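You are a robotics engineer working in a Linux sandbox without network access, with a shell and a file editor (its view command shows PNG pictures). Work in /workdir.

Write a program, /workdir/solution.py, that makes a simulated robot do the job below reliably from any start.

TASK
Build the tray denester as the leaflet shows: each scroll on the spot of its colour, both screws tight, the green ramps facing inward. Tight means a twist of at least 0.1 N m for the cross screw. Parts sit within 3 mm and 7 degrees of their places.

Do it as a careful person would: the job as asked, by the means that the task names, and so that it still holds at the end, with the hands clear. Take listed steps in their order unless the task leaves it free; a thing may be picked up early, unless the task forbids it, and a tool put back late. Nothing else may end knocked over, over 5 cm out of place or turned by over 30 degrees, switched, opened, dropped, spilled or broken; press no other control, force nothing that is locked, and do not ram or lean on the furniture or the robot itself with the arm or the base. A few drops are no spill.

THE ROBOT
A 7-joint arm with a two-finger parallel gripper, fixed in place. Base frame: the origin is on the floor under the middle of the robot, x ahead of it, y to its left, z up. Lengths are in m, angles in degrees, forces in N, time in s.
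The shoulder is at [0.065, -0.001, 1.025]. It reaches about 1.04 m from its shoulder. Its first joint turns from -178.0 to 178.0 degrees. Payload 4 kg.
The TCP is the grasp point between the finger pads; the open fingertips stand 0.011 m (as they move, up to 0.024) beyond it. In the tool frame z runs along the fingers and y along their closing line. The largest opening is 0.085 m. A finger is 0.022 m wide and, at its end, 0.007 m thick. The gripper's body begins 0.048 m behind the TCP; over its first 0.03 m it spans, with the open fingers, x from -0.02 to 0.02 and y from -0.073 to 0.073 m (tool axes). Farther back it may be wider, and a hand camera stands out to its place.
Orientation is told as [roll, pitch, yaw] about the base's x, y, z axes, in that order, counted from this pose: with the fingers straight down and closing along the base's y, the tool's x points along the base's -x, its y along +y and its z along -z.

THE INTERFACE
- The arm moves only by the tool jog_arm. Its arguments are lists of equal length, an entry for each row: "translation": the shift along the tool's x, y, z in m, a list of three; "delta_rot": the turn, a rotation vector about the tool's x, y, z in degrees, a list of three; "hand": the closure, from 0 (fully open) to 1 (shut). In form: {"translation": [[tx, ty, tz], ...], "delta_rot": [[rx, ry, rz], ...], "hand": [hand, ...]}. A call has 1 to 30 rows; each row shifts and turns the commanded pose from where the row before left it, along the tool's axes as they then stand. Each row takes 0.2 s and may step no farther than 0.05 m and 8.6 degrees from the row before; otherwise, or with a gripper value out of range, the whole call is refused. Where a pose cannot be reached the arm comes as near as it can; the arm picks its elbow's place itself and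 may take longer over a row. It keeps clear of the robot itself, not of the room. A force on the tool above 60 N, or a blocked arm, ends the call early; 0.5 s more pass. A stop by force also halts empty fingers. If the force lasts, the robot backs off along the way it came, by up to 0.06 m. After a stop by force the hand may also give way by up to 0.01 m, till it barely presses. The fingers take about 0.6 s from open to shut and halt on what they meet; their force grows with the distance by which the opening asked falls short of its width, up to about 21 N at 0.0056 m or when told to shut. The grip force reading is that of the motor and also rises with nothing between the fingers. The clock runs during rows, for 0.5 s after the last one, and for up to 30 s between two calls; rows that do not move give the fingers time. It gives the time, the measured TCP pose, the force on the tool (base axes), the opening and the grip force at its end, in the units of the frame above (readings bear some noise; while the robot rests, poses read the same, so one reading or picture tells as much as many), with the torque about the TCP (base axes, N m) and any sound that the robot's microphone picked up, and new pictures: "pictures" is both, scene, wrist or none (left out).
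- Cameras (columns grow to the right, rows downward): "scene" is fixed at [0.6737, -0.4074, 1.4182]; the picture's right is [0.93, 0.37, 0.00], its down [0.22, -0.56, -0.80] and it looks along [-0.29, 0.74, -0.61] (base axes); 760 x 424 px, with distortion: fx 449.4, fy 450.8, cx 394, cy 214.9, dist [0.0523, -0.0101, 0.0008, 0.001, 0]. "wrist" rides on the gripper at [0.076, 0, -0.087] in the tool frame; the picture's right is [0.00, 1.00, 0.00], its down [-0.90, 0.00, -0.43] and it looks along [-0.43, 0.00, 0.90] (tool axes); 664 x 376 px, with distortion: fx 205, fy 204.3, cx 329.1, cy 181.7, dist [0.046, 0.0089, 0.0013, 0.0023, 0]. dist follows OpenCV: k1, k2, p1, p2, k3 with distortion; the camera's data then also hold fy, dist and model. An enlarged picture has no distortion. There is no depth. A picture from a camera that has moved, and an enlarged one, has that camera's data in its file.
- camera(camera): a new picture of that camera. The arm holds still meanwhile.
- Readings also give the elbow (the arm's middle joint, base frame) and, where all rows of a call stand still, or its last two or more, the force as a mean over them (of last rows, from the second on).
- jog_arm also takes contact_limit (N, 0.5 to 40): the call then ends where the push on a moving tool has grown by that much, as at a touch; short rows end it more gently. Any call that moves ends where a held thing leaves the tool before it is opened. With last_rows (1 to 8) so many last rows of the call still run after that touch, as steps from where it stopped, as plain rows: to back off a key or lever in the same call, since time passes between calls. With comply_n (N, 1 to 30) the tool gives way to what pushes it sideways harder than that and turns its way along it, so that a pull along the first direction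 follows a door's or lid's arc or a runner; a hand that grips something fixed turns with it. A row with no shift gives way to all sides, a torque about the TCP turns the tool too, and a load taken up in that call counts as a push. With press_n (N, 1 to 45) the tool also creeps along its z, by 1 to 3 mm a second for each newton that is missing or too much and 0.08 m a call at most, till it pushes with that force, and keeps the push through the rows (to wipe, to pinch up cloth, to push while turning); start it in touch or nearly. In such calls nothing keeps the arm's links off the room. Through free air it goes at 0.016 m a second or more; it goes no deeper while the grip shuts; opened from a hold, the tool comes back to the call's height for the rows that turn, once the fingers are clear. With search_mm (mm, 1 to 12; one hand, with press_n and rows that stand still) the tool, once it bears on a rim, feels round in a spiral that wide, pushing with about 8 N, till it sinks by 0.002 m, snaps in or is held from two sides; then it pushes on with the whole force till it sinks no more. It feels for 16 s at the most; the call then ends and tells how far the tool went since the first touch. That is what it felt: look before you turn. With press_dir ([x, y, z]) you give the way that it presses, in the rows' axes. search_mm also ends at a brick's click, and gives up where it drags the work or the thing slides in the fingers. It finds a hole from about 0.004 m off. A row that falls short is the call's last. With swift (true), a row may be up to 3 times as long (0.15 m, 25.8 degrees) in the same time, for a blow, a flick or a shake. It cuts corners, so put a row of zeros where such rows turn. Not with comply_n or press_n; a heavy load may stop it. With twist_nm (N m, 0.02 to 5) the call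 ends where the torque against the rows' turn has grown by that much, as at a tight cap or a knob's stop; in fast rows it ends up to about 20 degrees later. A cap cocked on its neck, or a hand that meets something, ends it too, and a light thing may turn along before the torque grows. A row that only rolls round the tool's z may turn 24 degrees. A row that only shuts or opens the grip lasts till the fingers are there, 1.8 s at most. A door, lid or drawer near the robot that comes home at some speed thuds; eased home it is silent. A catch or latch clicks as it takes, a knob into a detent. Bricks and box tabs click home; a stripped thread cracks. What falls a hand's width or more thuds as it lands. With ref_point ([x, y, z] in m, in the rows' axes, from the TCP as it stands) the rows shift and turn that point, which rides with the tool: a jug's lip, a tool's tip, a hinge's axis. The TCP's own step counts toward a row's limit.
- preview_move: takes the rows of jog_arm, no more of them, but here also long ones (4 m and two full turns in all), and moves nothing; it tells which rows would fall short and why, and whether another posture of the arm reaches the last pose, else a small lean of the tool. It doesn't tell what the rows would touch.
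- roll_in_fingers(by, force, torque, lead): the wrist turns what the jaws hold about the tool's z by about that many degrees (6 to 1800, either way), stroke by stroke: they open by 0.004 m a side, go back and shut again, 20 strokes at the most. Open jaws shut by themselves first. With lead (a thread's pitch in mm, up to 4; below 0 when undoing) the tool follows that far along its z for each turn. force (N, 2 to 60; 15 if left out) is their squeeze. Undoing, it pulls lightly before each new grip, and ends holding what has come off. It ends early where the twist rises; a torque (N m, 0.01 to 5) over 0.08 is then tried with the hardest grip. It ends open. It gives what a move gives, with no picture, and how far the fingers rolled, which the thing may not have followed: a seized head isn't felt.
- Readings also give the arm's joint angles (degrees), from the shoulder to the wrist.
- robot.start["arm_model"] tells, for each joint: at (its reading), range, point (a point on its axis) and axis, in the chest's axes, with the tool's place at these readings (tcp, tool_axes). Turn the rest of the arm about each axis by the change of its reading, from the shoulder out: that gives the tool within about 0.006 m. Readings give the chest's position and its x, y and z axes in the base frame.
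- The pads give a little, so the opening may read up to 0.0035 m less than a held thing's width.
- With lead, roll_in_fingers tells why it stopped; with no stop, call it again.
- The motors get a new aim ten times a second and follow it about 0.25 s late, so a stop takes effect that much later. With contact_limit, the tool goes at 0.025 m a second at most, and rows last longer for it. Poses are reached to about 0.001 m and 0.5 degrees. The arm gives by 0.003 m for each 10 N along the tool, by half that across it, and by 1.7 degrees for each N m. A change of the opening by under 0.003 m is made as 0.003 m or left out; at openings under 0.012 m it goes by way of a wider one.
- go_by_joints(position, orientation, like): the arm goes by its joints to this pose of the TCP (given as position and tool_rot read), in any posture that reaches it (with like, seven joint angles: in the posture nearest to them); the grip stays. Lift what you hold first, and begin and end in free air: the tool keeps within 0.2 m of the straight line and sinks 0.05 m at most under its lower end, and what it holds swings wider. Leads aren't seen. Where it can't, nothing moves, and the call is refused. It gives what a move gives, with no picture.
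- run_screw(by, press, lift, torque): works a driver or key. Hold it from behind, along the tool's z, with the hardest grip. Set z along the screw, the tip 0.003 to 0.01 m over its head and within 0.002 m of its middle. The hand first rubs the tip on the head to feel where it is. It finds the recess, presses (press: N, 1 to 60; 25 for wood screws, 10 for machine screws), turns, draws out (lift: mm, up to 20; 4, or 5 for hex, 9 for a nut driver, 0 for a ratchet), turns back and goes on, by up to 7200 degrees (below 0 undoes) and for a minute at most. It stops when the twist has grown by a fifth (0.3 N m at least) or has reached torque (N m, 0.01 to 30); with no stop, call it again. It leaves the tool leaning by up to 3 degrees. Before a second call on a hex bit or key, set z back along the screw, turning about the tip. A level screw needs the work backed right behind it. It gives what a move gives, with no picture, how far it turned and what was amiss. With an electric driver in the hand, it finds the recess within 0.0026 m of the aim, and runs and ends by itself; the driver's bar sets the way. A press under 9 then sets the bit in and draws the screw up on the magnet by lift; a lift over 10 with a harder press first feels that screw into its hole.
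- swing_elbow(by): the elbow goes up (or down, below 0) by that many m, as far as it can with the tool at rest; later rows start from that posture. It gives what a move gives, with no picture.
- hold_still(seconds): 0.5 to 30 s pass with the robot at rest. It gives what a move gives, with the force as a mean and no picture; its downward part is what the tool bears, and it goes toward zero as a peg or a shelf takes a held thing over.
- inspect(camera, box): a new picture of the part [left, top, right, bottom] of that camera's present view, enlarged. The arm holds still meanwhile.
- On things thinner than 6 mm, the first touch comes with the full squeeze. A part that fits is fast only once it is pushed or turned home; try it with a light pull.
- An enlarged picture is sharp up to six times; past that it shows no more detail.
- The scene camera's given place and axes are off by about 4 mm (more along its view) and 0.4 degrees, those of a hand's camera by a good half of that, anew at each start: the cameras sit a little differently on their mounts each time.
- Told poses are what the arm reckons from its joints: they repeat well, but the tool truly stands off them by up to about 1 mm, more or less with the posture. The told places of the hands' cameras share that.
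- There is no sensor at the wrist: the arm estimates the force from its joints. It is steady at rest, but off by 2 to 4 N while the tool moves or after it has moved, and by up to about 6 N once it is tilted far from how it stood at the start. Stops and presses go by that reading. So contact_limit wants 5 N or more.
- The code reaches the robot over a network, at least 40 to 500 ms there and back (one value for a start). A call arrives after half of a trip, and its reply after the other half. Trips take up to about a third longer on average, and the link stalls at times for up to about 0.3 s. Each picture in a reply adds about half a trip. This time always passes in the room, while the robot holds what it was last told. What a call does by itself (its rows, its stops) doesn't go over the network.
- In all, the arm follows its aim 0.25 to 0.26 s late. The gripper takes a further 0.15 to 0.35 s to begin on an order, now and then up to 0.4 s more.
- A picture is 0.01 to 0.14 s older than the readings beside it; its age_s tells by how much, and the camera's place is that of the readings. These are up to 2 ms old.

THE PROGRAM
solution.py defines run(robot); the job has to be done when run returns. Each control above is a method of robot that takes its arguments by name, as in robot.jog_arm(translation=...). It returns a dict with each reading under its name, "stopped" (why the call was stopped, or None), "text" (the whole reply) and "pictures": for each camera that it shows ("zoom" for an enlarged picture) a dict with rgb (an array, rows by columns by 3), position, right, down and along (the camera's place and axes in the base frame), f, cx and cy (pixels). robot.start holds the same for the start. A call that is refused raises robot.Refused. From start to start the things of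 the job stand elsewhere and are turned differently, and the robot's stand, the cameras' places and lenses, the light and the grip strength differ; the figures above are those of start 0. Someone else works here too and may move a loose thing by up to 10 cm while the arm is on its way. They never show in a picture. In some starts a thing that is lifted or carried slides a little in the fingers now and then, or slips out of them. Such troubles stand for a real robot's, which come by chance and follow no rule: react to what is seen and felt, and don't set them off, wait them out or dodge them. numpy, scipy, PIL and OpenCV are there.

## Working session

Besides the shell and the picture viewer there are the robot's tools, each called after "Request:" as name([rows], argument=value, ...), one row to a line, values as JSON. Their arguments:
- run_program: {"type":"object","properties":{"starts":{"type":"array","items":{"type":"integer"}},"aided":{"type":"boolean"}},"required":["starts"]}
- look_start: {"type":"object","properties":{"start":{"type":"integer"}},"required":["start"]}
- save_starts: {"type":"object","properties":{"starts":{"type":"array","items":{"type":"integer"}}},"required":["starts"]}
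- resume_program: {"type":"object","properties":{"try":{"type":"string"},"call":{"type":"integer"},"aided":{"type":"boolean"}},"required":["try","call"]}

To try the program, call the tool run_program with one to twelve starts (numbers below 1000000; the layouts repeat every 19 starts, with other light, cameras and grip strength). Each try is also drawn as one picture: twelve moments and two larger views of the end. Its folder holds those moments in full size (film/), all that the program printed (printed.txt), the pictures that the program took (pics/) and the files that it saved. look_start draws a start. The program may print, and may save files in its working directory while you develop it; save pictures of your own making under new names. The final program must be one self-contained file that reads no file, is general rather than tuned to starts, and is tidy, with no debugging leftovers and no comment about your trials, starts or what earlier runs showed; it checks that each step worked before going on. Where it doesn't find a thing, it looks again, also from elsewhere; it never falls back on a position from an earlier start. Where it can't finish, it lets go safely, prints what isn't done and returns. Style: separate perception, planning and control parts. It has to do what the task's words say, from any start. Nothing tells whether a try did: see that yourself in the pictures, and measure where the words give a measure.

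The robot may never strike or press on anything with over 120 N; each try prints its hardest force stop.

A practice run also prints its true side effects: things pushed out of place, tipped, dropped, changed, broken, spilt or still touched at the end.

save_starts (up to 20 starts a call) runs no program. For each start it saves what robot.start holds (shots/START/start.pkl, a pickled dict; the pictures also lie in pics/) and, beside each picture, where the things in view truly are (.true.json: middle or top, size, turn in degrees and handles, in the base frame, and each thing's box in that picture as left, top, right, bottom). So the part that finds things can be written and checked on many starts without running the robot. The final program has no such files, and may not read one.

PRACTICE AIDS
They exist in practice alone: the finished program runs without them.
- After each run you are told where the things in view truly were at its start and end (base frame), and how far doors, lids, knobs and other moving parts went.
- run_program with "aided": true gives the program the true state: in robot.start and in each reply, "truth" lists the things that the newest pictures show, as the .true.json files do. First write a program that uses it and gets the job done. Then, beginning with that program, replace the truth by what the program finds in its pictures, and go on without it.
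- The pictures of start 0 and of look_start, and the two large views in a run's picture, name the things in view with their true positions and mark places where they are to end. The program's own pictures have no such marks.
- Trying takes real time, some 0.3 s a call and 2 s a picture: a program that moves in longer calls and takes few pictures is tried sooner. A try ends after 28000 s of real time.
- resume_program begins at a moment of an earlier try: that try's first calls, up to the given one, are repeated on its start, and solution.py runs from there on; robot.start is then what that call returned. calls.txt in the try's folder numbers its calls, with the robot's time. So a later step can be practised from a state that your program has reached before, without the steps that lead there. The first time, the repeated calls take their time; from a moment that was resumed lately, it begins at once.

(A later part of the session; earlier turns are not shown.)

```bash
cd /workdir; cat src/c_perception.py
```

```text
# ======================================================================================
# Perception
# ======================================================================================

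# Hue (from, to), saturation (from, to), brightness (from, to).
COLOURS = {
    "blue": (200, 250, 0.40, 1.0, 0.10, 1.0),
    "yellow": (34, 66, 0.60, 1.0, 0.20, 1.0),
    "green": (95, 165, 0.40, 1.0, 0.10, 1.0),
    "red": (340, 372, 0.50, 1.0, 0.15, 1.0),
    "tan": (15, 70, 0.17, 0.60, 0.15, 1.0),
    "dark": (0, 360, 0.0, 0.50, 0.0, 0.27),
}


def sight_lines(edges, eye):
    return edges[:, None, :3] + (eye - edges[:, None, :3]) * np.geomspace(0.003, 0.9, 70)[:, None]


class View:
    """A picture with its camera's pose: the told one, or that of `mount` on the hand at `tool`."""

    def __init__(self, picture, tool=None, mount=None, opening=0.0):
        if tool is None:
            axes = np.column_stack([picture[name] for name in ("right", "down", "along")])
            self.camera = rigid(Rotation.from_matrix(axes).as_matrix(), 1000 * np.array(picture["position"]))
        else:
            self.camera = tool @ mount
        self.rgb = np.asarray(picture["rgb"], np.float32) / 255
        self.focal = np.array([picture["f"], picture.get("fy", picture["f"])])
        self.middle = np.array([picture["cx"], picture["cy"]])
        self.lens = picture.get("dist")
        self.size = np.array(self.rgb.shape[1::-1])
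        self.tool, self.opening = tool, opening
        self.screens = []  # shapes, with their poses, that may hide what is looked for
        self.fields, self.masks = {}, {}
        self.blot = np.zeros(self.rgb.shape[:2], np.float32)  # where the edges of known things were taken out

    def pixels(self, points):
        """Where points, given in the camera's frame, show."""
        depth = np.maximum(points[..., 2], 1e-3)
        a, b = np.clip(points[..., 0] / depth, -5, 5), np.clip(points[..., 1] / depth, -5, 5)
        if self.lens is not None:
            k1, k2, p1, p2, k3 = self.lens
            r = a * a + b * b
            gain = np.maximum(1 + r * (k1 + r * (k2 + r * k3)), 0.7)
            a, b = (a * gain + 2 * p1 * a * b + p2 * (r + 2 * a * a),
                    b * gain + 2 * p2 * a * b + p1 * (r + 2 * b * b))
        return np.stack([a, b], -1) * self.focal + self.middle

    def project(self, points):
        return self.pixels(carry(inverse(self.camera), points))

    def inside(self, pixels, margin=0):
        return ((pixels >= margin) & (pixels <= self.size - 1 - margin)).all(-1)

    @cached_property
    def lab(self):
        lab = cv2.cvtColor(self.rgb, cv2.COLOR_RGB2Lab) * np.float32([1, 1.5, 1.5])
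        return cv2.GaussianBlur(lab, (0, 0), 1.0)

    @cached_property
    def slopes(self):
        return [cv2.Sobel(self.lab, -1, *order, scale=0.25) for order in ((1, 0), (0, 1))]

    @cached_property
    def grain(self):
        """The contrast from which on an edge counts."""
        return max(1.5, 2.5 * float(np.median(length(self.slopes[0], axis=2))))

    @cached_property
    def hsv(self):
        """Hue, saturation and brightness, with the colour cast taken out."""
        rgb = cv2.GaussianBlur(self.rgb, (0, 0), 0.7)
        top, bottom = rgb.max(2), rgb.min(2)
        grey = rgb[(bottom > 0.7 * top) & (top > 0.2) & (top < 0.9)]
        if len(grey) > 1000:
            rgb = rgb / np.median(grey / grey.mean(1, keepdims=True), axis=0)
        return np.moveaxis(cv2.cvtColor(np.clip(rgb, 0, 1), cv2.COLOR_RGB2HSV), -1, 0)

    def mask(self, colour):
        """Where a colour shows; "glint" stands for the many small contrasts on shiny metal."""
        if colour == "glint":
            return np.float32(np.hypot(*(slope[..., 0] for slope in self.slopes)) > 1.5 * self.grain)
        if colour not in self.masks:
            hue, saturation, value = self.hsv
            h0, h1, s0, s1, v0, v1 = COLOURS[colour]
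            self.masks[colour] = np.float32(((hue - h0) % 360 <= h1 - h0) & (saturation >= s0) & (saturation <= s1)
                                            & (value >= v0) & (value <= v1))
        return self.masks[colour]

    def without(self, bodies):
        """A copy from which the edges of known things and the leaflet's print are taken out."""
        view, sheet = copy(self), np.zeros_like(self.blot)
        view.blot, view.fields, view.grain = np.zeros_like(self.blot), {}, self.grain
        for shape, pose in bodies:
            relative = inverse(self.camera) @ pose
            if shape is LEAFLET:
                points = carry(relative, LEAFLET_FACE)
                if (points[:, 2] > 30).any():
                    cv2.fillConvexPoly(sheet, cv2.convexHull(np.int32(self.pixels(points[points[:, 2] > 30]))), 1)
            elif len(edges := self.visible_edges(Shape(shape.matter, shape.marks), relative)):
                ends = [self.pixels(carry(relative, edges[:, :3] + far * edges[:, 3:])) for far in (-2.5, 2.5)]
                width = 1 + int(2.5 * np.median(self.scale(relative, edges)))
                cv2.polylines(view.blot, np.int32(np.stack(ends, 1).round()), False, 1, width)
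        view.slopes = [slope * ((1 - view.blot) * (1 - sheet))[..., None] for slope in self.slopes]
        return view

    def visible_edges(self, shape, relative):
        """The edges that show of a shape whose pose in the camera's frame is `relative`."""
        eye = inverse(relative)[:3, 3]
        edges = shape.edges(eye)
        edges = edges[self.inside(self.pixels(carry(relative, edges[:, :3])), 4)]
        rays = sight_lines(edges, eye)
        hidden = shape.contains(rays).any(1)
        rays = carry(self.camera @ relative, rays)
        for screen, pose in self.screens:
            hidden |= screen.contains(carry(inverse(pose), rays)).any(1)
        if self.tool is not None:
            hidden |= (finger_gap(carry(inverse(self.tool), rays), self.opening) < 0).any(1)
        return edges[~hidden]

    def traces(self, edges, relative):
        """The pixels of edges and the directions across them."""
        here = self.pixels(carry(relative, edges[:, :3]))
        along = unit(self.pixels(carry(relative, edges[:, :3] + 0.1 * edges[:, 3:])) - here)
        return here, along[..., ::-1] * [1, -1]

    def nearest_edges(self, here, across, reach):
        """How far across from each pixel the picture has an edge, and whether it has one."""
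        steps = np.arange(-np.ceil(reach) - 1.5, np.ceil(reach) + 1.6, 0.5)
        along = across[:, ::-1] * [1, -1]
        spots = (here[:, None, None] + across[:, None, None] * steps[:, None, None]
                 + along[:, None, None] * np.array([-1.5, 0, 1.5])[:, None])
        profile = np.stack([map_coordinates(self.lab[..., k], [spots[..., 1], spots[..., 0]], order=1,
                                            mode="nearest").mean(2) for k in range(3)], -1)
        contrast = length(profile[:, 4:] - profile[:, :-4], axis=2)
        before, peak, after, steps = contrast[:, :-2], contrast[:, 1:-1], contrast[:, 2:], steps[3:-3]
        merit = np.sqrt(peak) * np.exp(-(steps / reach) ** 2)
        merit *= (peak >= before) & (peak > after) & (peak > self.grain)
        best = np.arange(len(here)), merit.argmax(1)
        fine = 0.25 * (before - after) / np.minimum(before + after - 2 * peak, -1e-6)
        return (steps + fine)[best], merit[best] > 0

    def scale(self, relative, edges):
        """Pixels to a mm at these edges."""
        return self.focal[0] / np.maximum(carry(relative, edges[:, :3])[:, 2], 20)

    def support(self, shape, pose, slack=0.45):
        """The share of a shape's edges that the picture bears out."""
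        relative = inverse(self.camera) @ pose
        edges = self.visible_edges(shape, relative)
        if len(edges) < 12:
            return 0.0
        tolerance = np.maximum(1.0, slack * self.scale(relative, edges))
        here, across = self.traces(edges, relative)
        offset, found = self.nearest_edges(here, across, tolerance.mean() + 0.5)
        slope_x, slope_y = (cv2.remap(s, np.float32(here + across * offset[:, None])[None], None, cv2.INTER_LINEAR)[0]
                            for s in self.slopes)
        crosswise = length(slope_x * across[:, :1] + slope_y * across[:, 1:], axis=1)
        lengthwise = length(slope_x * across[:, 1:] - slope_y * across[:, :1], axis=1)
        return float(np.mean(found & (abs(offset) < tolerance) & (crosswise > 1.7 * lengthwise)))

    def grain_field(self, blur, point):
        """The doubled direction across the picture's edges, blurred by so many mm at a point."""
        sigma = max(0.7, round(2 * blur * self.scale(inverse(self.camera), point[None])[0]) / 2)
        if sigma not in self.fields:
            gx, gy = self.slopes
            xx, yy, xy = (gx * gx).sum(2), (gy * gy).sum(2), (gx * gy).sum(2)
            weight = 1 / (xx + yy + (2 * self.grain) ** 2)
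            self.fields[sigma] = cv2.GaussianBlur(np.dstack([(xx - yy) * weight, 2 * xy * weight]), (0, 0), sigma)
        return self.fields[sigma]

    def agreement(self, edges, trials, field):
        """How well edges, at each of many poses, run with a field of the picture's edges."""
        scores = []
        for batch in np.array_split(trials, 1 + len(trials) // 2000):
            here, across = self.traces(edges[::1 + len(edges) // 160], inverse(self.camera) @ batch)
            found = cv2.remap(field, np.float32(here), None, cv2.INTER_LINEAR)
            nx, ny = across[..., 0], across[..., 1]
            scores.append((found[..., 0] * (nx * nx - ny * ny) + found[..., 1] * 2 * nx * ny).mean(1))
        return np.concatenate(scores)

    def rank(self, shape, pose, trials, blur):
        """The poses among `trials`, all near `pose`, by how well their edges meet the picture's."""
        edges = self.visible_edges(shape, inverse(self.camera) @ pose)
        if len(edges) < 12:
            return trials
        field = self.grain_field(blur, carry(pose, edges[:, :3]).mean(0))
        return trials[np.argsort(-self.agreement(edges, trials, field))]

    def sample(self, image, points):
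        return cv2.remap(image, np.float32(self.project(points)), None, cv2.INTER_LINEAR)


def adjust(views, shape, relatives, spread, reaches):
    """Fits values so that a shape's edges meet those of the views.

    `relatives(values)` gives the shape's pose in each camera's frame, `spread` how far each value
    may be from zero, and `reaches` how far (mm) edges are looked for in each round.
    """
    spread = np.maximum(spread, 1e-4)
    values = np.zeros(len(spread))
    for reach in reaches:
        matches = []
        for view, relative in zip(views, relatives(values)):
            edges = view.visible_edges(shape, relative)
            if len(edges) < 12:
                return values
            scale = view.scale(relative, edges)
            here, across = view.traces(edges, relative)
            offset, found = view.nearest_edges(here, across, max(1.5, reach * np.median(scale)))
            matches.append((edges[found, :3], (here + across * offset[:, None])[found],
                            (across / scale[:, None])[found]))

        def misfit(trial):
            return np.concatenate([((view.pixels(carry(relative, points)) - target) * across).sum(1)
                                   for view, relative, (points, target, across)
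                                   in zip(views, relatives(trial), matches)])

        error = misfit(values)
        slope = np.column_stack([(misfit(values + 0.01 * step) - error) / 0.01 for step in np.eye(len(values))])
        change = np.zeros(len(values))
        for _ in range(6):
            weight = 1 / (1 + ((error + slope @ change) / (0.3 * reach)) ** 2) / 0.5 ** 2
            change = -np.linalg.solve(slope.T * weight @ slope + np.diag(spread ** -2),
                                      slope.T * weight @ error + values / spread ** 2)
        values += change
    return values


def fit(view, shape, guess, spread, search=(), frame=None):
    """The pose near `guess` at which a shape meets the picture, and the support for it.

    `spread` and `search` are shifts and turns along the axes of `frame` (the shape's own if left
    out): how freely the fit may move, and the values that are tried first.
    """
    frame = guess if frame is None else frame
    own = inverse(frame) @ guess
    starts = [frame]
    if len(search):
        step = max(1.0, min(np.diff(np.unique(search[0])), default=1.0))
        ranked = view.rank(shape, guess, frame @ twist(list(product(*search))) @ own, 0.5 * step)
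        probe, starts = shape.outline[::1 + len(shape.outline) // 12], []
        for trial in ranked[:300]:
            if len(starts) < 3 and all(length(carry(trial, probe) - carry(start @ own, probe), axis=1).max() > 2.5 * step
                                       for start in starts):
                starts.append(trial @ inverse(own))
    results = []
    for start in starts:
        seen = inverse(view.camera) @ start
        values = adjust([view], shape, lambda v: [seen @ twist(v) @ own], spread, (2.0, 1.2, 0.8, 0.6))
        pose = start @ twist(values) @ own
        results.append((pose, view.support(shape, pose)))
    return max(results, key=lambda result: result[1])


def spot(view, pattern, around, radius, yaws, cell=3.0):
    """The likeliest places of a colour pattern on the level of the pose `around`, with scores.

    A pattern lists (colour, height, patches); a patch is (x, y, half length, half width, weight).
    """
    extent = max(np.hypot(abs(x) + a, abs(y) + b) for *_, patches in pattern for x, y, a, b, _ in patches)
    near = np.arange(-np.ceil(extent / cell), np.ceil(extent / cell) + 1) * cell
    wide = np.arange(-np.ceil((radius + extent) / cell), np.ceil((radius + extent) / cell) + 1) * cell
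    ground = np.stack(np.meshgrid(wide, wide, [0.0]), -1)[:, :, 0] + around[:3, 3]
    layers = [view.sample(view.mask(colour), ground + height * UP) for colour, height, _ in pattern]
    grid = np.stack(np.meshgrid(near, near, [0.0]), -1)[:, :, 0]
    best, best_yaw = np.zeros(ground.shape[:2]), np.zeros(ground.shape[:2])
    for yaw in yaws:
        local, score = carry(at(yaw=-yaw), grid), 1.0
        for layer, (_, _, patches) in zip(layers, pattern):
            kernel = 0.0
            for x, y, a, b, weight in patches:
                cover = np.clip((np.array([a, b]) - abs(local[..., :2] - (x, y))) / cell + 0.5, 0, 1).prod(-1)
                kernel = kernel + weight * cover / cover.sum()
            response = cv2.filter2D(layer, -1, np.float32(kernel), borderType=cv2.BORDER_CONSTANT)
            score = score * np.maximum(response, 0.02) ** (1 / len(pattern))
        best_yaw[score > best] = yaw
        best = np.maximum(best, score)
    best[length(ground - around[:3, 3], axis=2) > radius] = 0
    found = []
    while len(found) < 3 and best.max() > 0.2:
        k = np.unravel_index(best.argmax(), best.shape)
        found.append((at(*ground[k], best_yaw[k]), best[k]))
        best[length(ground - ground[k], axis=2) < 0.6 * extent] = 0
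    return found


def sight(view, holder, pattern, around, radius):
    """The spot at which a holder shows in a picture of the hand's camera, or None."""
    yaws = range(0, 360, 4) if holder.pose is None else yaw_of(holder.pose) + np.array(span(72, 4))
    search = span(12, 2), span(12, 2), [0], [0], [0], span(6, 1.5)
    best, needed = None, 0.55
    for (level, _), way in product(spot(view, pattern, around, radius, yaws), holder.ways):
        level = level @ at(yaw=way)
        pose, support = fit(view, holder.shape, level @ holder.lie, (6, 6, 0.01, 0.01, 0.01, 4), search, level)
        if support > needed and view.inside(view.project(carry(pose, holder.shape.outline))).mean() > 0.6:
            best, needed = pose @ inverse(holder.lie), support
    return best


def find_leaflet(views, bench):
    """The pose, behind the middle of the bench, at which a white sheet stands out best along its foot and sides."""
    trials = bench @ at(40, 190) @ twist(list(product(span(160, 8), span(96, 8), [0], [0], [0], span(30, 3))))
    foot = np.linspace(-200, 200, 30)[:, None] * (1, 0, 0)
    side = np.linspace(0.05, 0.95, 12)[:, None] * LEAFLET_SLOPE
    inside = np.vstack([foot + 0.02 * LEAFLET_SLOPE, side + (203, 0, 0), side - (203, 0, 0)])
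    outside = np.vstack([foot - (0, 10, 0), side + (220, 0, 0), side - (220, 0, 0)])
    score = 0
    for view in views:
        lighter, darker = (view.sample(view.lab[..., 0], carry(trials, points)) for points in (inside, outside))
        score = score + (np.clip(lighter - darker, -10, 15) * (darker > 20)).sum(1)
    return trials[score.argmax()]


def has_colour(view, kind, pose):
    """Whether a part that is thought to be at `pose` shows in its own colour there."""
    if not kind.colour:
        return True
    pixels = view.project(carry(pose, kind.shape.outline))
    pixels = np.int32(pixels[view.inside(pixels)])
    wide = cv2.dilate(view.mask(kind.colour), np.ones((7, 7)))
    return len(pixels) > 0 and wide[pixels[:, 1], pixels[:, 0]].mean() > 0.4


def capped(field):
    """A field of edges in which all clear edges count the same."""
    return field / np.maximum(length(field, axis=2, keepdims=True), 0.5)


def core_of(shape):
    """Some points well inside a shape."""
    offsets = some(shape.surface, 40) - shape.middle
    return shape.middle + np.sign(offsets) * np.maximum(abs(offsets) - 4, 0)


def sweep(view, tint, grid, levels, blur):
    """What a view shows at each point of a stack of grids: edges in eight directions, and a tint."""
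    field = capped(view.grain_field(blur, grid.mean((0, 1)) + 30 * UP))
    layers = np.dstack([field, view.mask(tint[0]) - 0.5 if tint else 0 * field[..., 0]])
    stack = np.array([view.sample(100 * layers, grid + level * UP) for level in levels])
    weights = [(np.cos(angle), np.sin(angle), 0) for angle in np.arange(8) * np.pi / 4] + [(0, 0, 2)]
    return [np.int16(stack @ np.float32(weight)) for weight in weights]


def hunt(views, kind, point, radius, relief):
    """Poses in which a part may lie within `radius` of a point, the likeliest first."""
    astray, shape, cell = kind.astray, kind.astray.likenesses[0], kind.astray.cell
    margin = length(shape.outline - shape.middle, axis=1).max() + 2 * cell
    wide, high = int(2 * radius / cell), int((95 if kind is FRAMES else 52) / cell)
    steps = np.arange(wide + 2 * margin / cell + 1) * cell - radius - margin
    grid = np.stack(np.meshgrid(steps + point[0], steps + point[1], [BENCH_HEIGHT - 2 * cell]), -1)[:, :, 0]
    levels = np.arange(high + margin / cell + 1) * 2 * cell
    stacks = [sweep(view, astray.tint, grid, levels, 0.6 * cell) for view in views]
    ground, core = relief.height(grid) - grid[..., 2], core_of(shape)

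    def cells(pose, points):
        return np.round((carry(pose, points[:, :3]) + (margin, margin, 0)) / (cell, cell, 2 * cell)).astype(int)

    found = []
    for attitude in astray.attitudes:
        pose, score = shape.resting(attitude), np.zeros((high, wide, wide), np.int16)
        for view, stack in zip(views, stacks):
            relative = inverse(view.camera) @ at(*point[:2], BENCH_HEIGHT + 20) @ pose
            eye = inverse(relative)[:3, 3]
            edges = some(shape.edges(eye), 150)
            edges = some(edges[~shape.contains(sight_lines(edges, eye)[:, ::2]).any(1)], 50)
            across = view.traces(edges, relative)[1]
            probes = list(zip(np.round(np.arctan2(across[:, 1], across[:, 0]) * 8 / np.pi).astype(int) % 8,
                              cells(pose, edges)))
            if astray.tint:
                probes += [(8, place) for place in cells(pose, some(np.vstack(astray.tint[1]), 20))]
            for layer, (x, y, z) in probes:
                score += stack[layer][z:z + high, y:y + wide, x:x + wide]
        lowest = np.max([ground[y:y + wide, x:x + wide] - levels[z + 1] for x, y, z in cells(pose, core)], axis=0)
        sunk = levels[:high, None, None] < lowest
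        sunk[1] &= carry(pose, core)[:, 2].max() > 20  # what lies flat on the bench may reach under the base
        score[sunk] = 0
        for _ in range(3):
            z, y, x = np.unravel_index(score.argmax(), score.shape)
            found.append((score[z, y, x], at(*grid[y, x] + (margin, margin, levels[z])) @ pose))
            near = int(20 / cell)
            score[:, max(y - near, 0):y + near, max(x - near, 0):x + near] = 0
    poses = np.array([pose for _, pose in sorted(found, key=lambda item: -item[0])])
    features = np.c_[(poses[:, :3, :3] * astray.extent).reshape(-1, 9), carry(poses, shape.middle[None])[:, 0]]
    return list(poses[thinned(features, 5 * cell)])


def merits(views, shape, tint, trials, blur):
    """How well views bear out a shape at each of some poses that are near the first; 1 is the most."""
    total, counts = 0.0, []
    for view in views:
        edges = view.visible_edges(shape, inverse(view.camera) @ trials[0])
        if len(edges) >= 20:
            score = view.agreement(edges, trials, capped(view.grain_field(blur, trials[0, :3, 3])))
            score += 0.3 * view.sample(view.blot, carry(trials, some(edges, 40)[:, :3])).mean(1)
            if tint:
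                inside = carry(trials, some(np.vstack(tint[1]), 40)[:, :3])
                score = 0.7 * score + 0.3 * (2 * view.sample(view.mask(tint[0]), inside).mean(1) - 1)
            total = total + len(edges) * score
            counts.append(len(edges))
    if len(counts) < 2:
        return np.zeros(len(trials))
    return total / max(sum(counts), 0.35 * len(views) * len(shape.edges(np.array([300.0, 0, 300]))))


def polish(views, astray, pose, play=None):
    """The merit of that pose near this one which views bear out best for a part, and the pose.

    With `play`, the part stands in a niche: it can only shift and tilt a little about its foot.
    """
    levers = np.sqrt(np.sum(np.square(astray.extent)) - np.square(astray.extent))
    spread = astray.cell * np.r_[1, 1, 1, np.degrees(1 / np.maximum(levers, 4))]
    pivot, tint = at(*astray.likenesses[0].middle), astray.tint
    if play is not None:
        spread, pivot, tint = np.array([1, 1, 0, 3 * play[3], 3 * play[4], play[5]]), at(), None
    dice, results = np.random.default_rng(0), []
    for shape in astray.likenesses:
        for share in (1.5, 1, 1, 0.6, 0.6, 0.4, 0.3):
            changes = np.vstack([np.zeros(6), dice.normal(size=(250, 6)) * spread * share])
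            trials = pose @ pivot @ twist(changes) @ inverse(pivot)
            scores = merits(views, shape, tint, trials, astray.cell * (0.6 if share > 0.5 else 0.3))
            pose = trials[scores.argmax()]
        results.append(scores.max())
    return np.mean(results), pose


def recognise(views, kind, point, radius, relief, niches):
    """The merits and poses in which a part may lie near a point, the best first.

    It rests on the relief and can't reach into it, unless it is at one of the poses in `niches`.
    """
    astray, found = kind.astray, []
    for view in views:
        view.screens = [(relief, np.eye(4))]
    for niche in niches:
        if length((niche[:3, 3] - point)[:2]) < radius:
            merit, pose = polish(views, astray, niche, kind.play)
            if length(pose[:2, 3] - niche[:2, 3]) < 4 and any(has_colour(view, kind, pose) for view in views):
                found.append((merit, pose))
    views = [view.without(relief.bodies) for view in views]
    for guess in hunt(views, kind, point, radius, relief)[:40]:
        merit, pose = polish(views, astray, guess)
        if relief.admits(carry(pose, core_of(kind.whole)), 3) and astray.tilt(pose) < 42:
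            floating = relief.headroom(carry(pose, kind.whole.surface), 2) > 7
            found.append((merit + astray.faint - 0.15 * floating, pose))
    return sorted(found, key=lambda item: -item[0])


def with_spin(views, kind, pose):
    """An upright scroll's pose, turned to where the end of its coil makes a step in its outline."""
    rings = np.array([circle(0, 0, 29.9, radius, radius / 57.2)[:, :3] for radius in (16.8, 17.3, 17.8)])
    way, best, needed = kind.shape.solids[-1].way, 0, 0.25
    for view in views:
        seen = fit(view, kind.shape, pose, (1, 1, 0.01, 0.01, 0.01, 0.01))[0]
        tint = np.median(view.sample(view.lab, carry(seen, rings * (0.65, 0.65, 1.14))), axis=(0, 1))[1:]
        cover = np.clip(view.sample(view.lab, carry(seen, rings))[..., 1:] @ tint / (tint @ tint), 0, 0.8).mean(0)
        step = np.mean([np.roll(cover, way * k) - np.roll(cover, -way * k) for k in range(1, 11)], axis=0)
        if step.max() > needed:
            best, needed = step.argmax() * 360 / len(step), step.max()
    return pose @ at(yaw=best)


def calibrate(views, guess, mount):
    """The base's pose and the camera's pose on the hand, from views of the bare base."""
    search = span(9, 1.5), span(9, 1.5), span(9, 3), [0], [0], span(4, 1)
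    probe = BASE.outline[::25]
    fits = [fit(view, BASE, guess, (5, 5, 5, 0.5, 0.5, 3), search) for view in views]
    if min(support for _, support in fits) < 0.45:
        raise Trouble("the base doesn't show clearly")
    spread = np.array([4, 4, 5, 0.4, 0.4, 0.4, 20, 20, 20, 0.01, 0.01, 10])

    def misfit(values):
        on_hand, base = mount @ twist(values[:6]), guess @ twist(values[6:])
        return np.r_[np.ravel([carry(view.tool @ on_hand @ inverse(view.camera) @ pose, probe) - carry(base, probe)
                               for view, (pose, _) in zip(views, fits)]), values / spread]

    values = least_squares(misfit, np.zeros(12)).x
    return refine(views, guess @ twist(values[6:]), mount @ twist(values[:6]), 5.0)


def refine(views, base, mount, height_play):
    """The same, from values that are nearly right; the base's height moves by about `height_play`.

    In each view the hand may stand a little off its told place.
    """
    def relatives(values):
        return [inverse(view.tool @ at(*off) @ mount @ twist(values[:6])) @ base @ twist(values[6:12])
                for view, off in zip(views, values[12:].reshape(-1, 3))]

    spread = (2, 2, 5, 0.5, 0.5, 0.5, 2, 2, height_play, 0.001, 0.001, 1) + (0.5, 0.5, 0.5) * len(views)
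    values = adjust(views, BASE, relatives, spread, (1.5, 1.0, 0.7, 0.6))
    return base @ twist(values[6:12]), mount @ twist(values[:6])


class Eyes:
    """Takes the pictures."""

    def __init__(self, arm):
        self.arm, self.wide = arm, View(arm.reading["pictures"]["wrist"])
        self.mount = inverse(arm.pose) @ self.wide.camera

    def scene(self):
        return View(self.arm.picture("scene"))

    def wrist(self, shape=None, pose=None, margin=8):
        """A view from the hand, enlarged to show a shape at a pose if these are given."""
        frame = None
        if shape is not None:
            points = carry(inverse(self.arm.pose @ self.mount) @ pose, shape.outline)
            size = self.wide.size
            pixels = np.clip(self.wide.pixels(points), 0, size)
            needed = np.ptp(pixels, axis=0) + 2 * margin * self.wide.focal / max(points[:, 2].mean(), 50)
            half = size / 2 * max((needed / size).max(), 1 / 6)
            if half[0] < 0.45 * size[0]:
                middle = np.clip((pixels.min(0) + pixels.max(0)) / 2, half, size - half)
                frame = np.r_[middle - half, middle + half].tolist()
        return View(self.arm.picture("wrist", frame), self.arm.pose, self.mount, self.arm.opening)
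```

```bash
cd /workdir; cat src/d_planning.py
```

```text
# ======================================================================================
# Planning
# ======================================================================================

SHOULDER = np.array([60.0, 0.0, 1025.0])
UPPER_ARM, FOREARM = 420.8, 314.3
WRIST = 309.0          # from the TCP back to the wrist's middle
REACH = 728.0          # from the shoulder to the wrist's middle
EASY_REACH = 716.0
CLEAR_HEIGHT = BENCH_HEIGHT + 214
HOVER = 70.0
APPROACH_GAP = 13.0    # how much wider than a part the fingers come down
NARROW_GAP = 6.0       # the same where there is little room
RELEASE_GAP = 9.0
NEVER = 1000.0         # the cost of what can't be done


def wrist_of(tool):
    return tool[:3, 3] - WRIST * tool[:3, 2] - SHOULDER


def stretch(tool):
    x, y, z = wrist_of(tool)
    return np.hypot(np.hypot(x, y) - 5, z)


def lean_and_heading(tool):
    """A hand's orientation as a turn about the upright, followed by a lean about a level axis."""
    lean = unit(np.cross(-UP, tool[:3, 2])) * angle_between(-UP, tool[:3, 2])
    return lean, yaw_of(inverse(turn(*lean)) @ tool @ DOWN)


def roll_of(tool):
    """About where the last joint stands."""
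    return wrapped(180 - bearing(wrist_of(tool)) + lean_and_heading(tool)[1])


def wrist_joints(tool):
    """How far the last three joints are turned, with the elbow straight up."""
    wrist = wrist_of(tool)
    side, far = unit(np.cross(UP, wrist)), length(wrist)
    drop = np.arccos(np.clip((far ** 2 + FOREARM ** 2 - UPPER_ARM ** 2) / (2 * far * FOREARM), -1, 1))
    forearm = np.cos(drop) * unit(wrist) + np.sin(drop) * np.cross(side, unit(wrist))
    hinge = np.cross(forearm, tool[:3, 2])
    return angle_between(side, hinge), angle_between(forearm, tool[:3, 2]), angle_between(hinge, -tool[:3, 1])


def strain(tool, rise, may_flip):
    """How awkward it is for the arm to come down by `rise` to a pose; a nearly straight wrist may flip over there."""
    near, far = sorted((stretch(tool), stretch(raised(tool, rise))))
    swivel, bend, roll = wrist_joints(tool)
    if may_flip and swivel > 95 and bend < 60:
        swivel, roll = 95, 180 - roll
    roll = max(roll, abs(roll_of(tool)))
    excess = np.maximum([2 * (far - EASY_REACH), roll - 125, swivel - 65, bend - 105, 35 - bend], 0)
    return 0.5 * excess.sum() + 0.03 * roll + NEVER * (far > REACH or near < 330 or roll > 165 or bend > 116 or swivel > 95)


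def within_reach(tool):
    """The pose, drawn toward the robot as far as it has to be."""
    x, y, z = wrist_of(tool)
    excess = np.hypot(x, y) - 5 - np.sqrt(max(REACH ** 2 - z ** 2, 0))
    return at(*-max(excess, 0) * unit(np.array([x, y]))) @ tool


def route(start, goal, step, roll=None):
    """Poses on the straight way to a goal. With `roll`, where the last joint stands, it turns as that joint can."""
    (lean_0, heading_0), (lean_1, heading_1) = lean_and_heading(start), lean_and_heading(goal)
    rough = 0 if roll is None else roll_of(goal) - roll + wrapped(bearing(wrist_of(goal)) - bearing(wrist_of(start)))
    sweep = rough + wrapped(heading_1 - heading_0 - rough)
    shift = goal[:3, 3] - start[:3, 3]
    count = int(max(length(shift) / step, np.hypot(length(lean_1 - lean_0), sweep) / 7.5)) + 1
    return [at(*start[:3, 3] + share * shift) @ turn(*lean_0 + share * (lean_1 - lean_0))
            @ at(yaw=heading_0 + share * sweep) @ DOWN for share in np.arange(1, count + 1) / count]


def look_pose(point, distance=330.0):
    """A pose from which the hand's camera has a point well in view, leaning only if it is far."""
    outward = at(*point, bearing(point - SHOULDER) + 180) @ DOWN
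    for lean in range(0, 41, 5):
        tool = outward @ turn(y=lean) @ at(-25, 0, 87 - distance)
        if stretch(tool) < EASY_REACH:
            break
    return within_reach(tool)


def home_posture(tool):
    """A pose high up and near the robot on a hand's side of it, and the arm's usual joint angles there."""
    side = bearing(tool[:3, 3] - SHOULDER)
    return at(*SHOULDER, side) @ at(440, 0, 50, 180) @ DOWN, [side, 20, 0, 85, 0, 75, 0]


def survey_poses(point):
    """Poses from which the hand's camera sees a point from three sides."""
    above = at(*point[:2], max(CLEAR_HEIGHT, point[2] + 100), bearing(point - SHOULDER) + 180)
    return [above @ at(yaw=yaw) @ DOWN @ at(x=60) for yaw in (-115, 0, 115)]


def search_points(point, radius):
    """A point, and points round it that are far enough from the robot, for views of this radius."""
    point = np.r_[point[:2], BENCH_HEIGHT + 30]
    ring = [point + 1.6 * radius * at(yaw=bearing(point - SHOULDER) + yaw)[:3, 0] for yaw in (0, 60, -60, 120, -120, 180)]
    return [point] + [other for other in ring if length((other - SHOULDER)[:2]) > 300]


def easiest(options, burden):
    """The one of (cost, option) pairs that costs least with its burden, and that sum."""
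    best, least = None, NEVER
    for cost, option in sorted(options, key=lambda pair: pair[0]):
        if cost < least:
            cost += burden(option)
            if cost < least:
                best, least = option, cost
    return best, least


def slant_of(held):
    """By how much the held driver points aside from the fingers, away from the hand's camera."""
    return np.degrees(np.arctan2(held[0, 2], -held[2, 2]))


def pivot_poses(base, held, slant):
    """The hand's poses that swing the driver between the pads to a slant, its tip against a slot's wall.

    The first two lead down into the base's opening and the last one leads off the wall.
    """
    pivot = carry(held, np.array([[0, 0, DRIVER_GRIP]]))[0]
    side, arm_length = np.sign(slant_of(held) - slant), DRIVER_GRIP - 7

    def pose(angle, back=0.0):
        tip_way = turn(y=-angle / 3)[:3, :3] @ -UP
        point = np.array([side * (SLOT_WALL - 3 - back), 0, 8]) - arm_length * tip_way
        return base @ at(*point) @ DOWN @ turn(y=2 * angle / 3) @ at(*-pivot)

    angles = np.linspace(slant_of(held), slant, 3 + int(abs(slant_of(held) - slant) / 4))
    return [raised(pose(angles[0], 20), 55), pose(angles[0], 20)] + [pose(a) for a in angles] + [pose(slant, 12)]


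def driving_frame(point, yaw, tip):
    """A frame at a point whose z leads up to the wrist: upright, or leaning just enough to reach."""
    outward = unit((point - SHOULDER) * [1, 1, 0])
    for lean in np.arange(0, 6, 0.5):
        frame = at(*point) @ turn(*lean * np.cross(outward, UP)) @ at(yaw=yaw)
        if stretch(driving_pose(frame, tip, 14)) < REACH - 3:
            break
    return frame


def driving_pose(frame, tip, height, yaw=0.0):
    """The hand's pose with both its wrist and the driver's tip on the z axis of a frame."""
    aligned = turn(*np.degrees(np.cross(unit(tip + WRIST * UP), UP)))
    return frame @ at(z=height, yaw=yaw) @ DOWN @ aligned @ at(*-tip)


class Workplace:
    """What is known of where things are."""

    def __init__(self):
        self.base = self.leaflet = None
        self.parts, self.driver = parts_list(), driver_part()
        self.holders = list(dict.fromkeys(part.holder for part in self.parts + [self.driver]))
        self.stage = self.holders[0]  # the flat board, on which parts are laid to be gripped anew
        self.failed = []              # the hand's poses at which something went wrong

    def pose_of(self, part):
        return self.base @ part.seat if part.placed else part.holder.pose @ part.rest

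    def relief(self, *left_out):
        holders = [holder for holder in self.holders if holder.pose is not None]
        parts = [part for part in self.parts + [self.driver] if part.placed or part.at_rest and part.holder in holders]
        return Relief([(shape, pose) for shape, pose in ((BASE, self.base), (LEAFLET, self.leaflet)) if pose is not None]
                      + [(holder.body, holder.pose) for holder in holders if holder.body and holder not in left_out]
                      + [(part.kind.whole, self.pose_of(part)) for part in parts if part not in left_out], BENCH_HEIGHT)

    def niches(self, part):
        """The poses in which a part reaches into other things: the empty seats and holes for its kind."""
        like = [other for other in self.parts if other.kind is part.kind]
        depths = (0, -2.5, -5) if part.kind is SCREWS else (0,)
        return ([raised(self.base @ other.seat, depth) for other in like if not other.placed for depth in depths]
                + [other.holder.pose @ other.rest for other in like if not other.at_rest])

    def homes(self, part):
        """The poses, with costs, in which a part can go back into its holder or into a like part's empty place."""
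        places = [other.rest for other in self.parts + [self.driver] if other.kind is part.kind and not other.at_rest]
        return [(0.03 * abs(way), part.holder.pose @ place @ at(yaw=way))
                for place, way in product(places, part.kind.astray.ways)]


@dataclass(eq=False)
class Grip:
    """The hand at `tool` closes from `opening` to `width` on a part, which then sits in it as `held`."""
    tool: np.ndarray
    held: np.ndarray
    width: float
    opening: float


class Planner:
    """Chooses grips and ways among the things of a workplace, as they stand."""

    def __init__(self, workplace, *left_out):
        self.workplace, self.relief = workplace, workplace.relief(*left_out)

    def way(self, start, goal, roll, opening, part=None):
        """Poses on the way to a goal: high up for the empty hand, and low with a part, which may slip."""
        hand, step = hand_points(round(opening)), 30 if part is None else 15
        track = [start] + route(start, goal, step, roll)
        poses = self.skimming(track, hand, CLEAR_HEIGHT - FINGERTIP) if part is None else self.low_way(track, hand, part)
        corners = [start, poses[0]] + poses + [poses[-1], goal]
        return [within_reach(pose) for a, b in zip(corners, corners[1:]) for pose in route(a, b, 1.5 * step)] + [goal]

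    def low_way(self, track, hand, part):
        """The track, bent across the bench so that the part has the least far to fall."""
        body, across = carry(part.held, part.kind.whole.surface), self.workplace.base[:3, 1]
        share, shift = np.linspace(0, 1, len(track)), across @ (track[-1] - track[0])[:3, 3]
        swerve = np.minimum(np.minimum(np.arange(len(track)), 2) / 2, 3 * (1 - share))
        level, ways = min(track[0][2, 3], track[-1][2, 3]), []
        for power, aside in product((1, 2, 4, -2, -4), (0, -16)):
            bent = share ** power if power > 0 else 1 - (1 - share) ** -power
            poses = [at(*across * more + (level - pose[2, 3]) * UP) @ pose
                     for pose, more in zip(track, shift * (bent - share) + aside * swerve)]
            poses = self.skimming(poses, np.vstack([hand, body]), BENCH_HEIGHT + 42)
            middles = carry(np.array(poses), body.mean(0)[None])[:, 0]
            ways.append((np.mean(middles[:, 2] - self.relief.height(middles)) + 0.5 * abs(power) - 0.2 * aside, poses))
        return min(ways, key=lambda way: way[0])[1]

    def skimming(self, poses, points, floor):
        """Poses, raised till points of the tool's frame pass well over the relief and over a floor."""
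        for _ in range(2):
            moved = [carry(within_reach(pose), points) for pose in poses]
            needed = [pose[2, 3] + max(15 - self.relief.headroom(there, 5), floor - there[:, 2].min(), 0)
                      for pose, there in zip(poses, moved)]
            poses = [raised(pose, height - pose[2, 3]) for pose, height in zip(poses, maximum_filter1d(needed, 3))]
        return poses

    def lack(self, tool, *openings):
        """By how much the hand has to be raised from a pose to touch nothing."""
        return max(0, 1.5 - min(self.relief.headroom(carry(tool, hand_points(round(opening))), 2) for opening in openings))

    def burden(self, tool, rise, opening, may_flip=False):
        """How awkward, how cramped and how doubtful it is for the hand to come down by `rise` to a pose."""
        cost = strain(tool, rise, may_flip)
        if cost >= NEVER:
            return cost
        near = self.relief.points[length(self.relief.points - tool[:3, 3], axis=1) < 220]
        gap = min(hand_gap(carry(inverse(raised(tool, height)), near), opening).min(initial=99)
                  for height in (0, 15, 30, 50, 70))
        failures = sum(length(untwist(inverse(tool) @ other)) < 20 for other in self.workplace.failed)
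        return cost + 4 * max(5 - gap, 0) + 30 * failures

    def seating(self, part, held):
        """The easiest of the poses in which a held part fits its seat, and its burden."""
        kind, seat = part.kind, self.workplace.base @ part.seat
        return easiest([(0, seat @ at(yaw=spin)) for spin in kind.spins],
                       lambda pose: self.burden(pose @ inverse(held), kind.depth + 15, kind.width + RELEASE_GAP))

    def upright_grip(self, part, pose):
        """The grip that is easiest both for taking a part that stands upright and for seating it, or None."""
        kind, options = part.kind, []
        for (hand, cost), gap in product(kind.grips, (APPROACH_GAP, NARROW_GAP)):
            lack = self.lack(pose @ hand, kind.width + gap, kind.width)
            tool = raised(pose @ hand, lack)
            if lack < kind.astray.shallower and angle_between(pose[:3, 2], UP) < 8:
                options.append((cost + 2 * lack + 3 * (APPROACH_GAP - gap),
                                Grip(tool, inverse(tool) @ pose, kind.width, kind.width + gap)))
        return easiest(options, lambda grip: self.burden(grip.tool, HOVER, grip.opening) + self.seating(part, grip.held)[1])[0]

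    def driver_grip(self, pose):
        """A grip across the handle of the driver that lies flat, with the hand's camera over its butt, or None."""
        opening, options, ground = DRIVER_WIDTH + APPROACH_GAP, [], pose @ inverse(DRIVER_LYING)
        tips = np.array([(11 * i, (opening / 2 + 7) * j, 23.3) for i, j in CORNERS])
        for roll, pitch in product(span(21, 3), span(24, 6)):
            hand = at(z=16.2) @ DOWN @ turn(x=roll) @ turn(y=pitch)
            pad = max(10, (2.5 - carry(hand, tips)[:, 2].min()) / -hand[2, 2])
            tool = ground @ hand @ at(z=-pad)
            if pad < 19 and angle_between(ground[:3, 2], UP) < 8 and self.lack(tool, opening) < 3:
                options.append((0.3 * np.hypot(roll, pitch) + pad, Grip(tool, inverse(tool) @ pose, DRIVER_WIDTH, opening)))
        return easiest(options, lambda grip: self.burden(grip.tool, 40, opening))[0]

    def loose_grips(self, kind, pose, pinches, rolls=(0,)):
        """The grips, with costs, that the hand has room for on a part in any pose.

        They close along a line that is off level by one of `rolls`; the pads turn the part to it.
        """
        found, pose = [], kind.astray.righted(pose)
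        for (frame, width, pinch_cost), roll in product(pinches, rolls):
            point, line = (pose @ frame)[:3, 3], (pose @ frame)[:3, 1]
            tilt, across = 90 - angle_between(line, UP) - roll, unit(np.cross(UP, line))
            taken = turned_about(point, tilt * across, pose)
            if kind.astray.round and pose[2, 2] < 0.7:
                taken = taken @ at(yaw=yaw_of(frame))
            body, upright = carry(taken, kind.whole.surface[::3]), at(*point) @ turn(*-roll * across)
            ways = product((APPROACH_GAP, NARROW_GAP), (-90, 90), span(63, 9), span(10.5, 3.5))
            for gap, side, pitch, shift in ways if abs(tilt) < 35 else ():
                opening = width + gap + (0 if kind.astray.round else 0.3) * abs(tilt)
                tool = upright @ at(yaw=bearing(line) + side) @ at(x=shift) @ DOWN @ turn(y=pitch) @ at(z=-12)
                tool = raised(tool, max(self.lack(tool, opening, width) - 1, 0))
                x, _, z = carry(inverse(tool), point[None])[0]
                bite = min(11 - abs(x), 23.3 - z)
                if bite >= 2 and hand_gap(carry(inverse(tool), body), 85).min() > 2:
                    cost = pinch_cost + 0.3 * (abs(tilt) + abs(roll)) + APPROACH_GAP - gap + 0.005 * pitch ** 2 + 40 / bite
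                    found.append((cost + self.burden(tool, 40, opening), Grip(tool, inverse(tool) @ taken, width, opening)))
        return [(cost, grip) for cost, grip in found if cost < NEVER]

    def setting(self, grip, goals, above, slack=0.0):
        """The easiest of the goals over which, by `above`, a gripped part can be let go, and its burden.

        With `slack`, the hand may come that much nearer to things than is planned for.
        """
        def burden(goal):
            tool, opening = raised(goal, above) @ inverse(grip.held), grip.width + RELEASE_GAP
            lean = angle_between(tool[:3, 2], -UP)
            if lean > 66 + slack or stretch(tool) > REACH or self.lack(raised(tool, slack), opening, grip.width) > 0.5:
                return NEVER
            return 0.005 * lean ** 2 + self.burden(tool, 40, opening, True)

        return easiest(goals, burden)

    def homing(self, part, grips):
        """The easiest of the grips with which a part goes back to its holder, and that burden."""
        homes, above = self.workplace.homes(part), part.kind.astray.fall
        upright = [(cost, grip) for cost, grip in grips
                   if angle_between((homes[0][1] @ inverse(grip.held))[:3, 2], -UP) < 66]
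        return easiest(upright, lambda grip: self.setting(grip, homes, above)[1])

    def layings(self, part):
        """The poses, with costs, in which a part can lie on the flat board to be gripped anew."""
        kind, board, found = part.kind, self.workplace.stage.pose, []
        for (rank, lie), x, y, yaw in product(enumerate(kind.astray.lays), (99, 33, -33), (-35, 20), range(0, 360, 30)):
            pose = board @ at(x, y, 20, yaw) @ kind.whole.resting(lie)
            if self.relief.headroom(carry(pose, kind.whole.surface), 12) > -1:
                found.append((10 * rank + 0.05 * abs(x) + 0.1 * abs(y) + 15 * abs(pose[:3, 2] @ board[:3, 1]), pose))
        return found

    def retrieval(self, part, pose):
        """How to take a stray part, and the pose in which to lay it down if that grip can't take it home."""
        kind = part.kind
        grips = self.loose_grips(kind, pose, kind.astray.pinches, span(20, 10) if kind is DRIVERS else (0,))
        grips = grips or self.loose_grips(kind, pose, kind.astray.pinches, (-8, 8, -16, 16))
        grip, _ = self.homing(part, grips)
        if grip is not None:
            return grip, None
        layings = self.layings(part)
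        for _ in range(8):
            grip, _ = easiest(grips, lambda grip: self.setting(grip, layings, 0, 3)[1])
            if grip is None:
                break
            goal, _ = self.setting(grip, layings, 0, 3)
            if self.homing(part, self.loose_grips(kind, goal, kind.astray.pinches[:2]))[0] is not None:
                return grip, goal
            layings = [(cost, other) for cost, other in layings if not np.allclose(other[:3, :3], goal[:3, :3])]
        return None, None

    def freeing(self, part, grip):
        """Poses of the hand that draw a gripped part out from under the base's plate, if it reaches in there."""
        body = carry(grip.held, part.kind.whole.surface[::2])
        if self.relief.headroom(carry(grip.tool, body)) < -8:
            moves = product(span(80, 8), span(80, 8), (1, 14, 28), span(45, 15))
            for *shift, yaw in sorted(moves, key=length):
                goal = at(*shift) @ turned_about(grip.tool[:3, 3], (0, 0, yaw), grip.tool)
                if self.relief.headroom(carry(goal, body), 3) > -2 and stretch(goal) < REACH:
                    way = route(grip.tool, goal, 3)
                    if all(self.relief.admits(carry(pose, body), 4) and self.lack(pose, grip.width) < 1 for pose in way):
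                        return way
        return []

    def dragging(self, part, pose):
        """Where the shut fingers press on a part that they can't grip, and where they draw it to, or None."""
        body = carry(pose, part.kind.whole.surface)
        top, axis = body[body[:, 2] > body[:, 2].max() - 2].mean(0), pose[:3, np.argmax(part.kind.astray.extent)]
        options = []
        for way, yaw in product(range(0, 360, 30), ROUND):
            toward = at(yaw=way)[:3, 0]
            tool = at(*top + 3 * toward + FINGERTIP * UP, yaw) @ DOWN
            end = at(*30 * toward) @ tool
            if min(self.relief.headroom(body + far * toward) for far in (10, 20, 30)) > -3:
                there = body + 30 * toward
                crowding = np.mean(self.relief.height(there, 20) > there[:, 2] + 2)
                cost = 60 * crowding + 15 * abs(axis @ toward) - 10 * toward @ self.workplace.base[:3, 1]
                options.append((30 + cost + NEVER * (self.lack(tool, 0) + self.lack(end, 0) > 0), (tool, end)))
        return easiest(options, lambda option: self.burden(option[0], 40, 0))[0]
```

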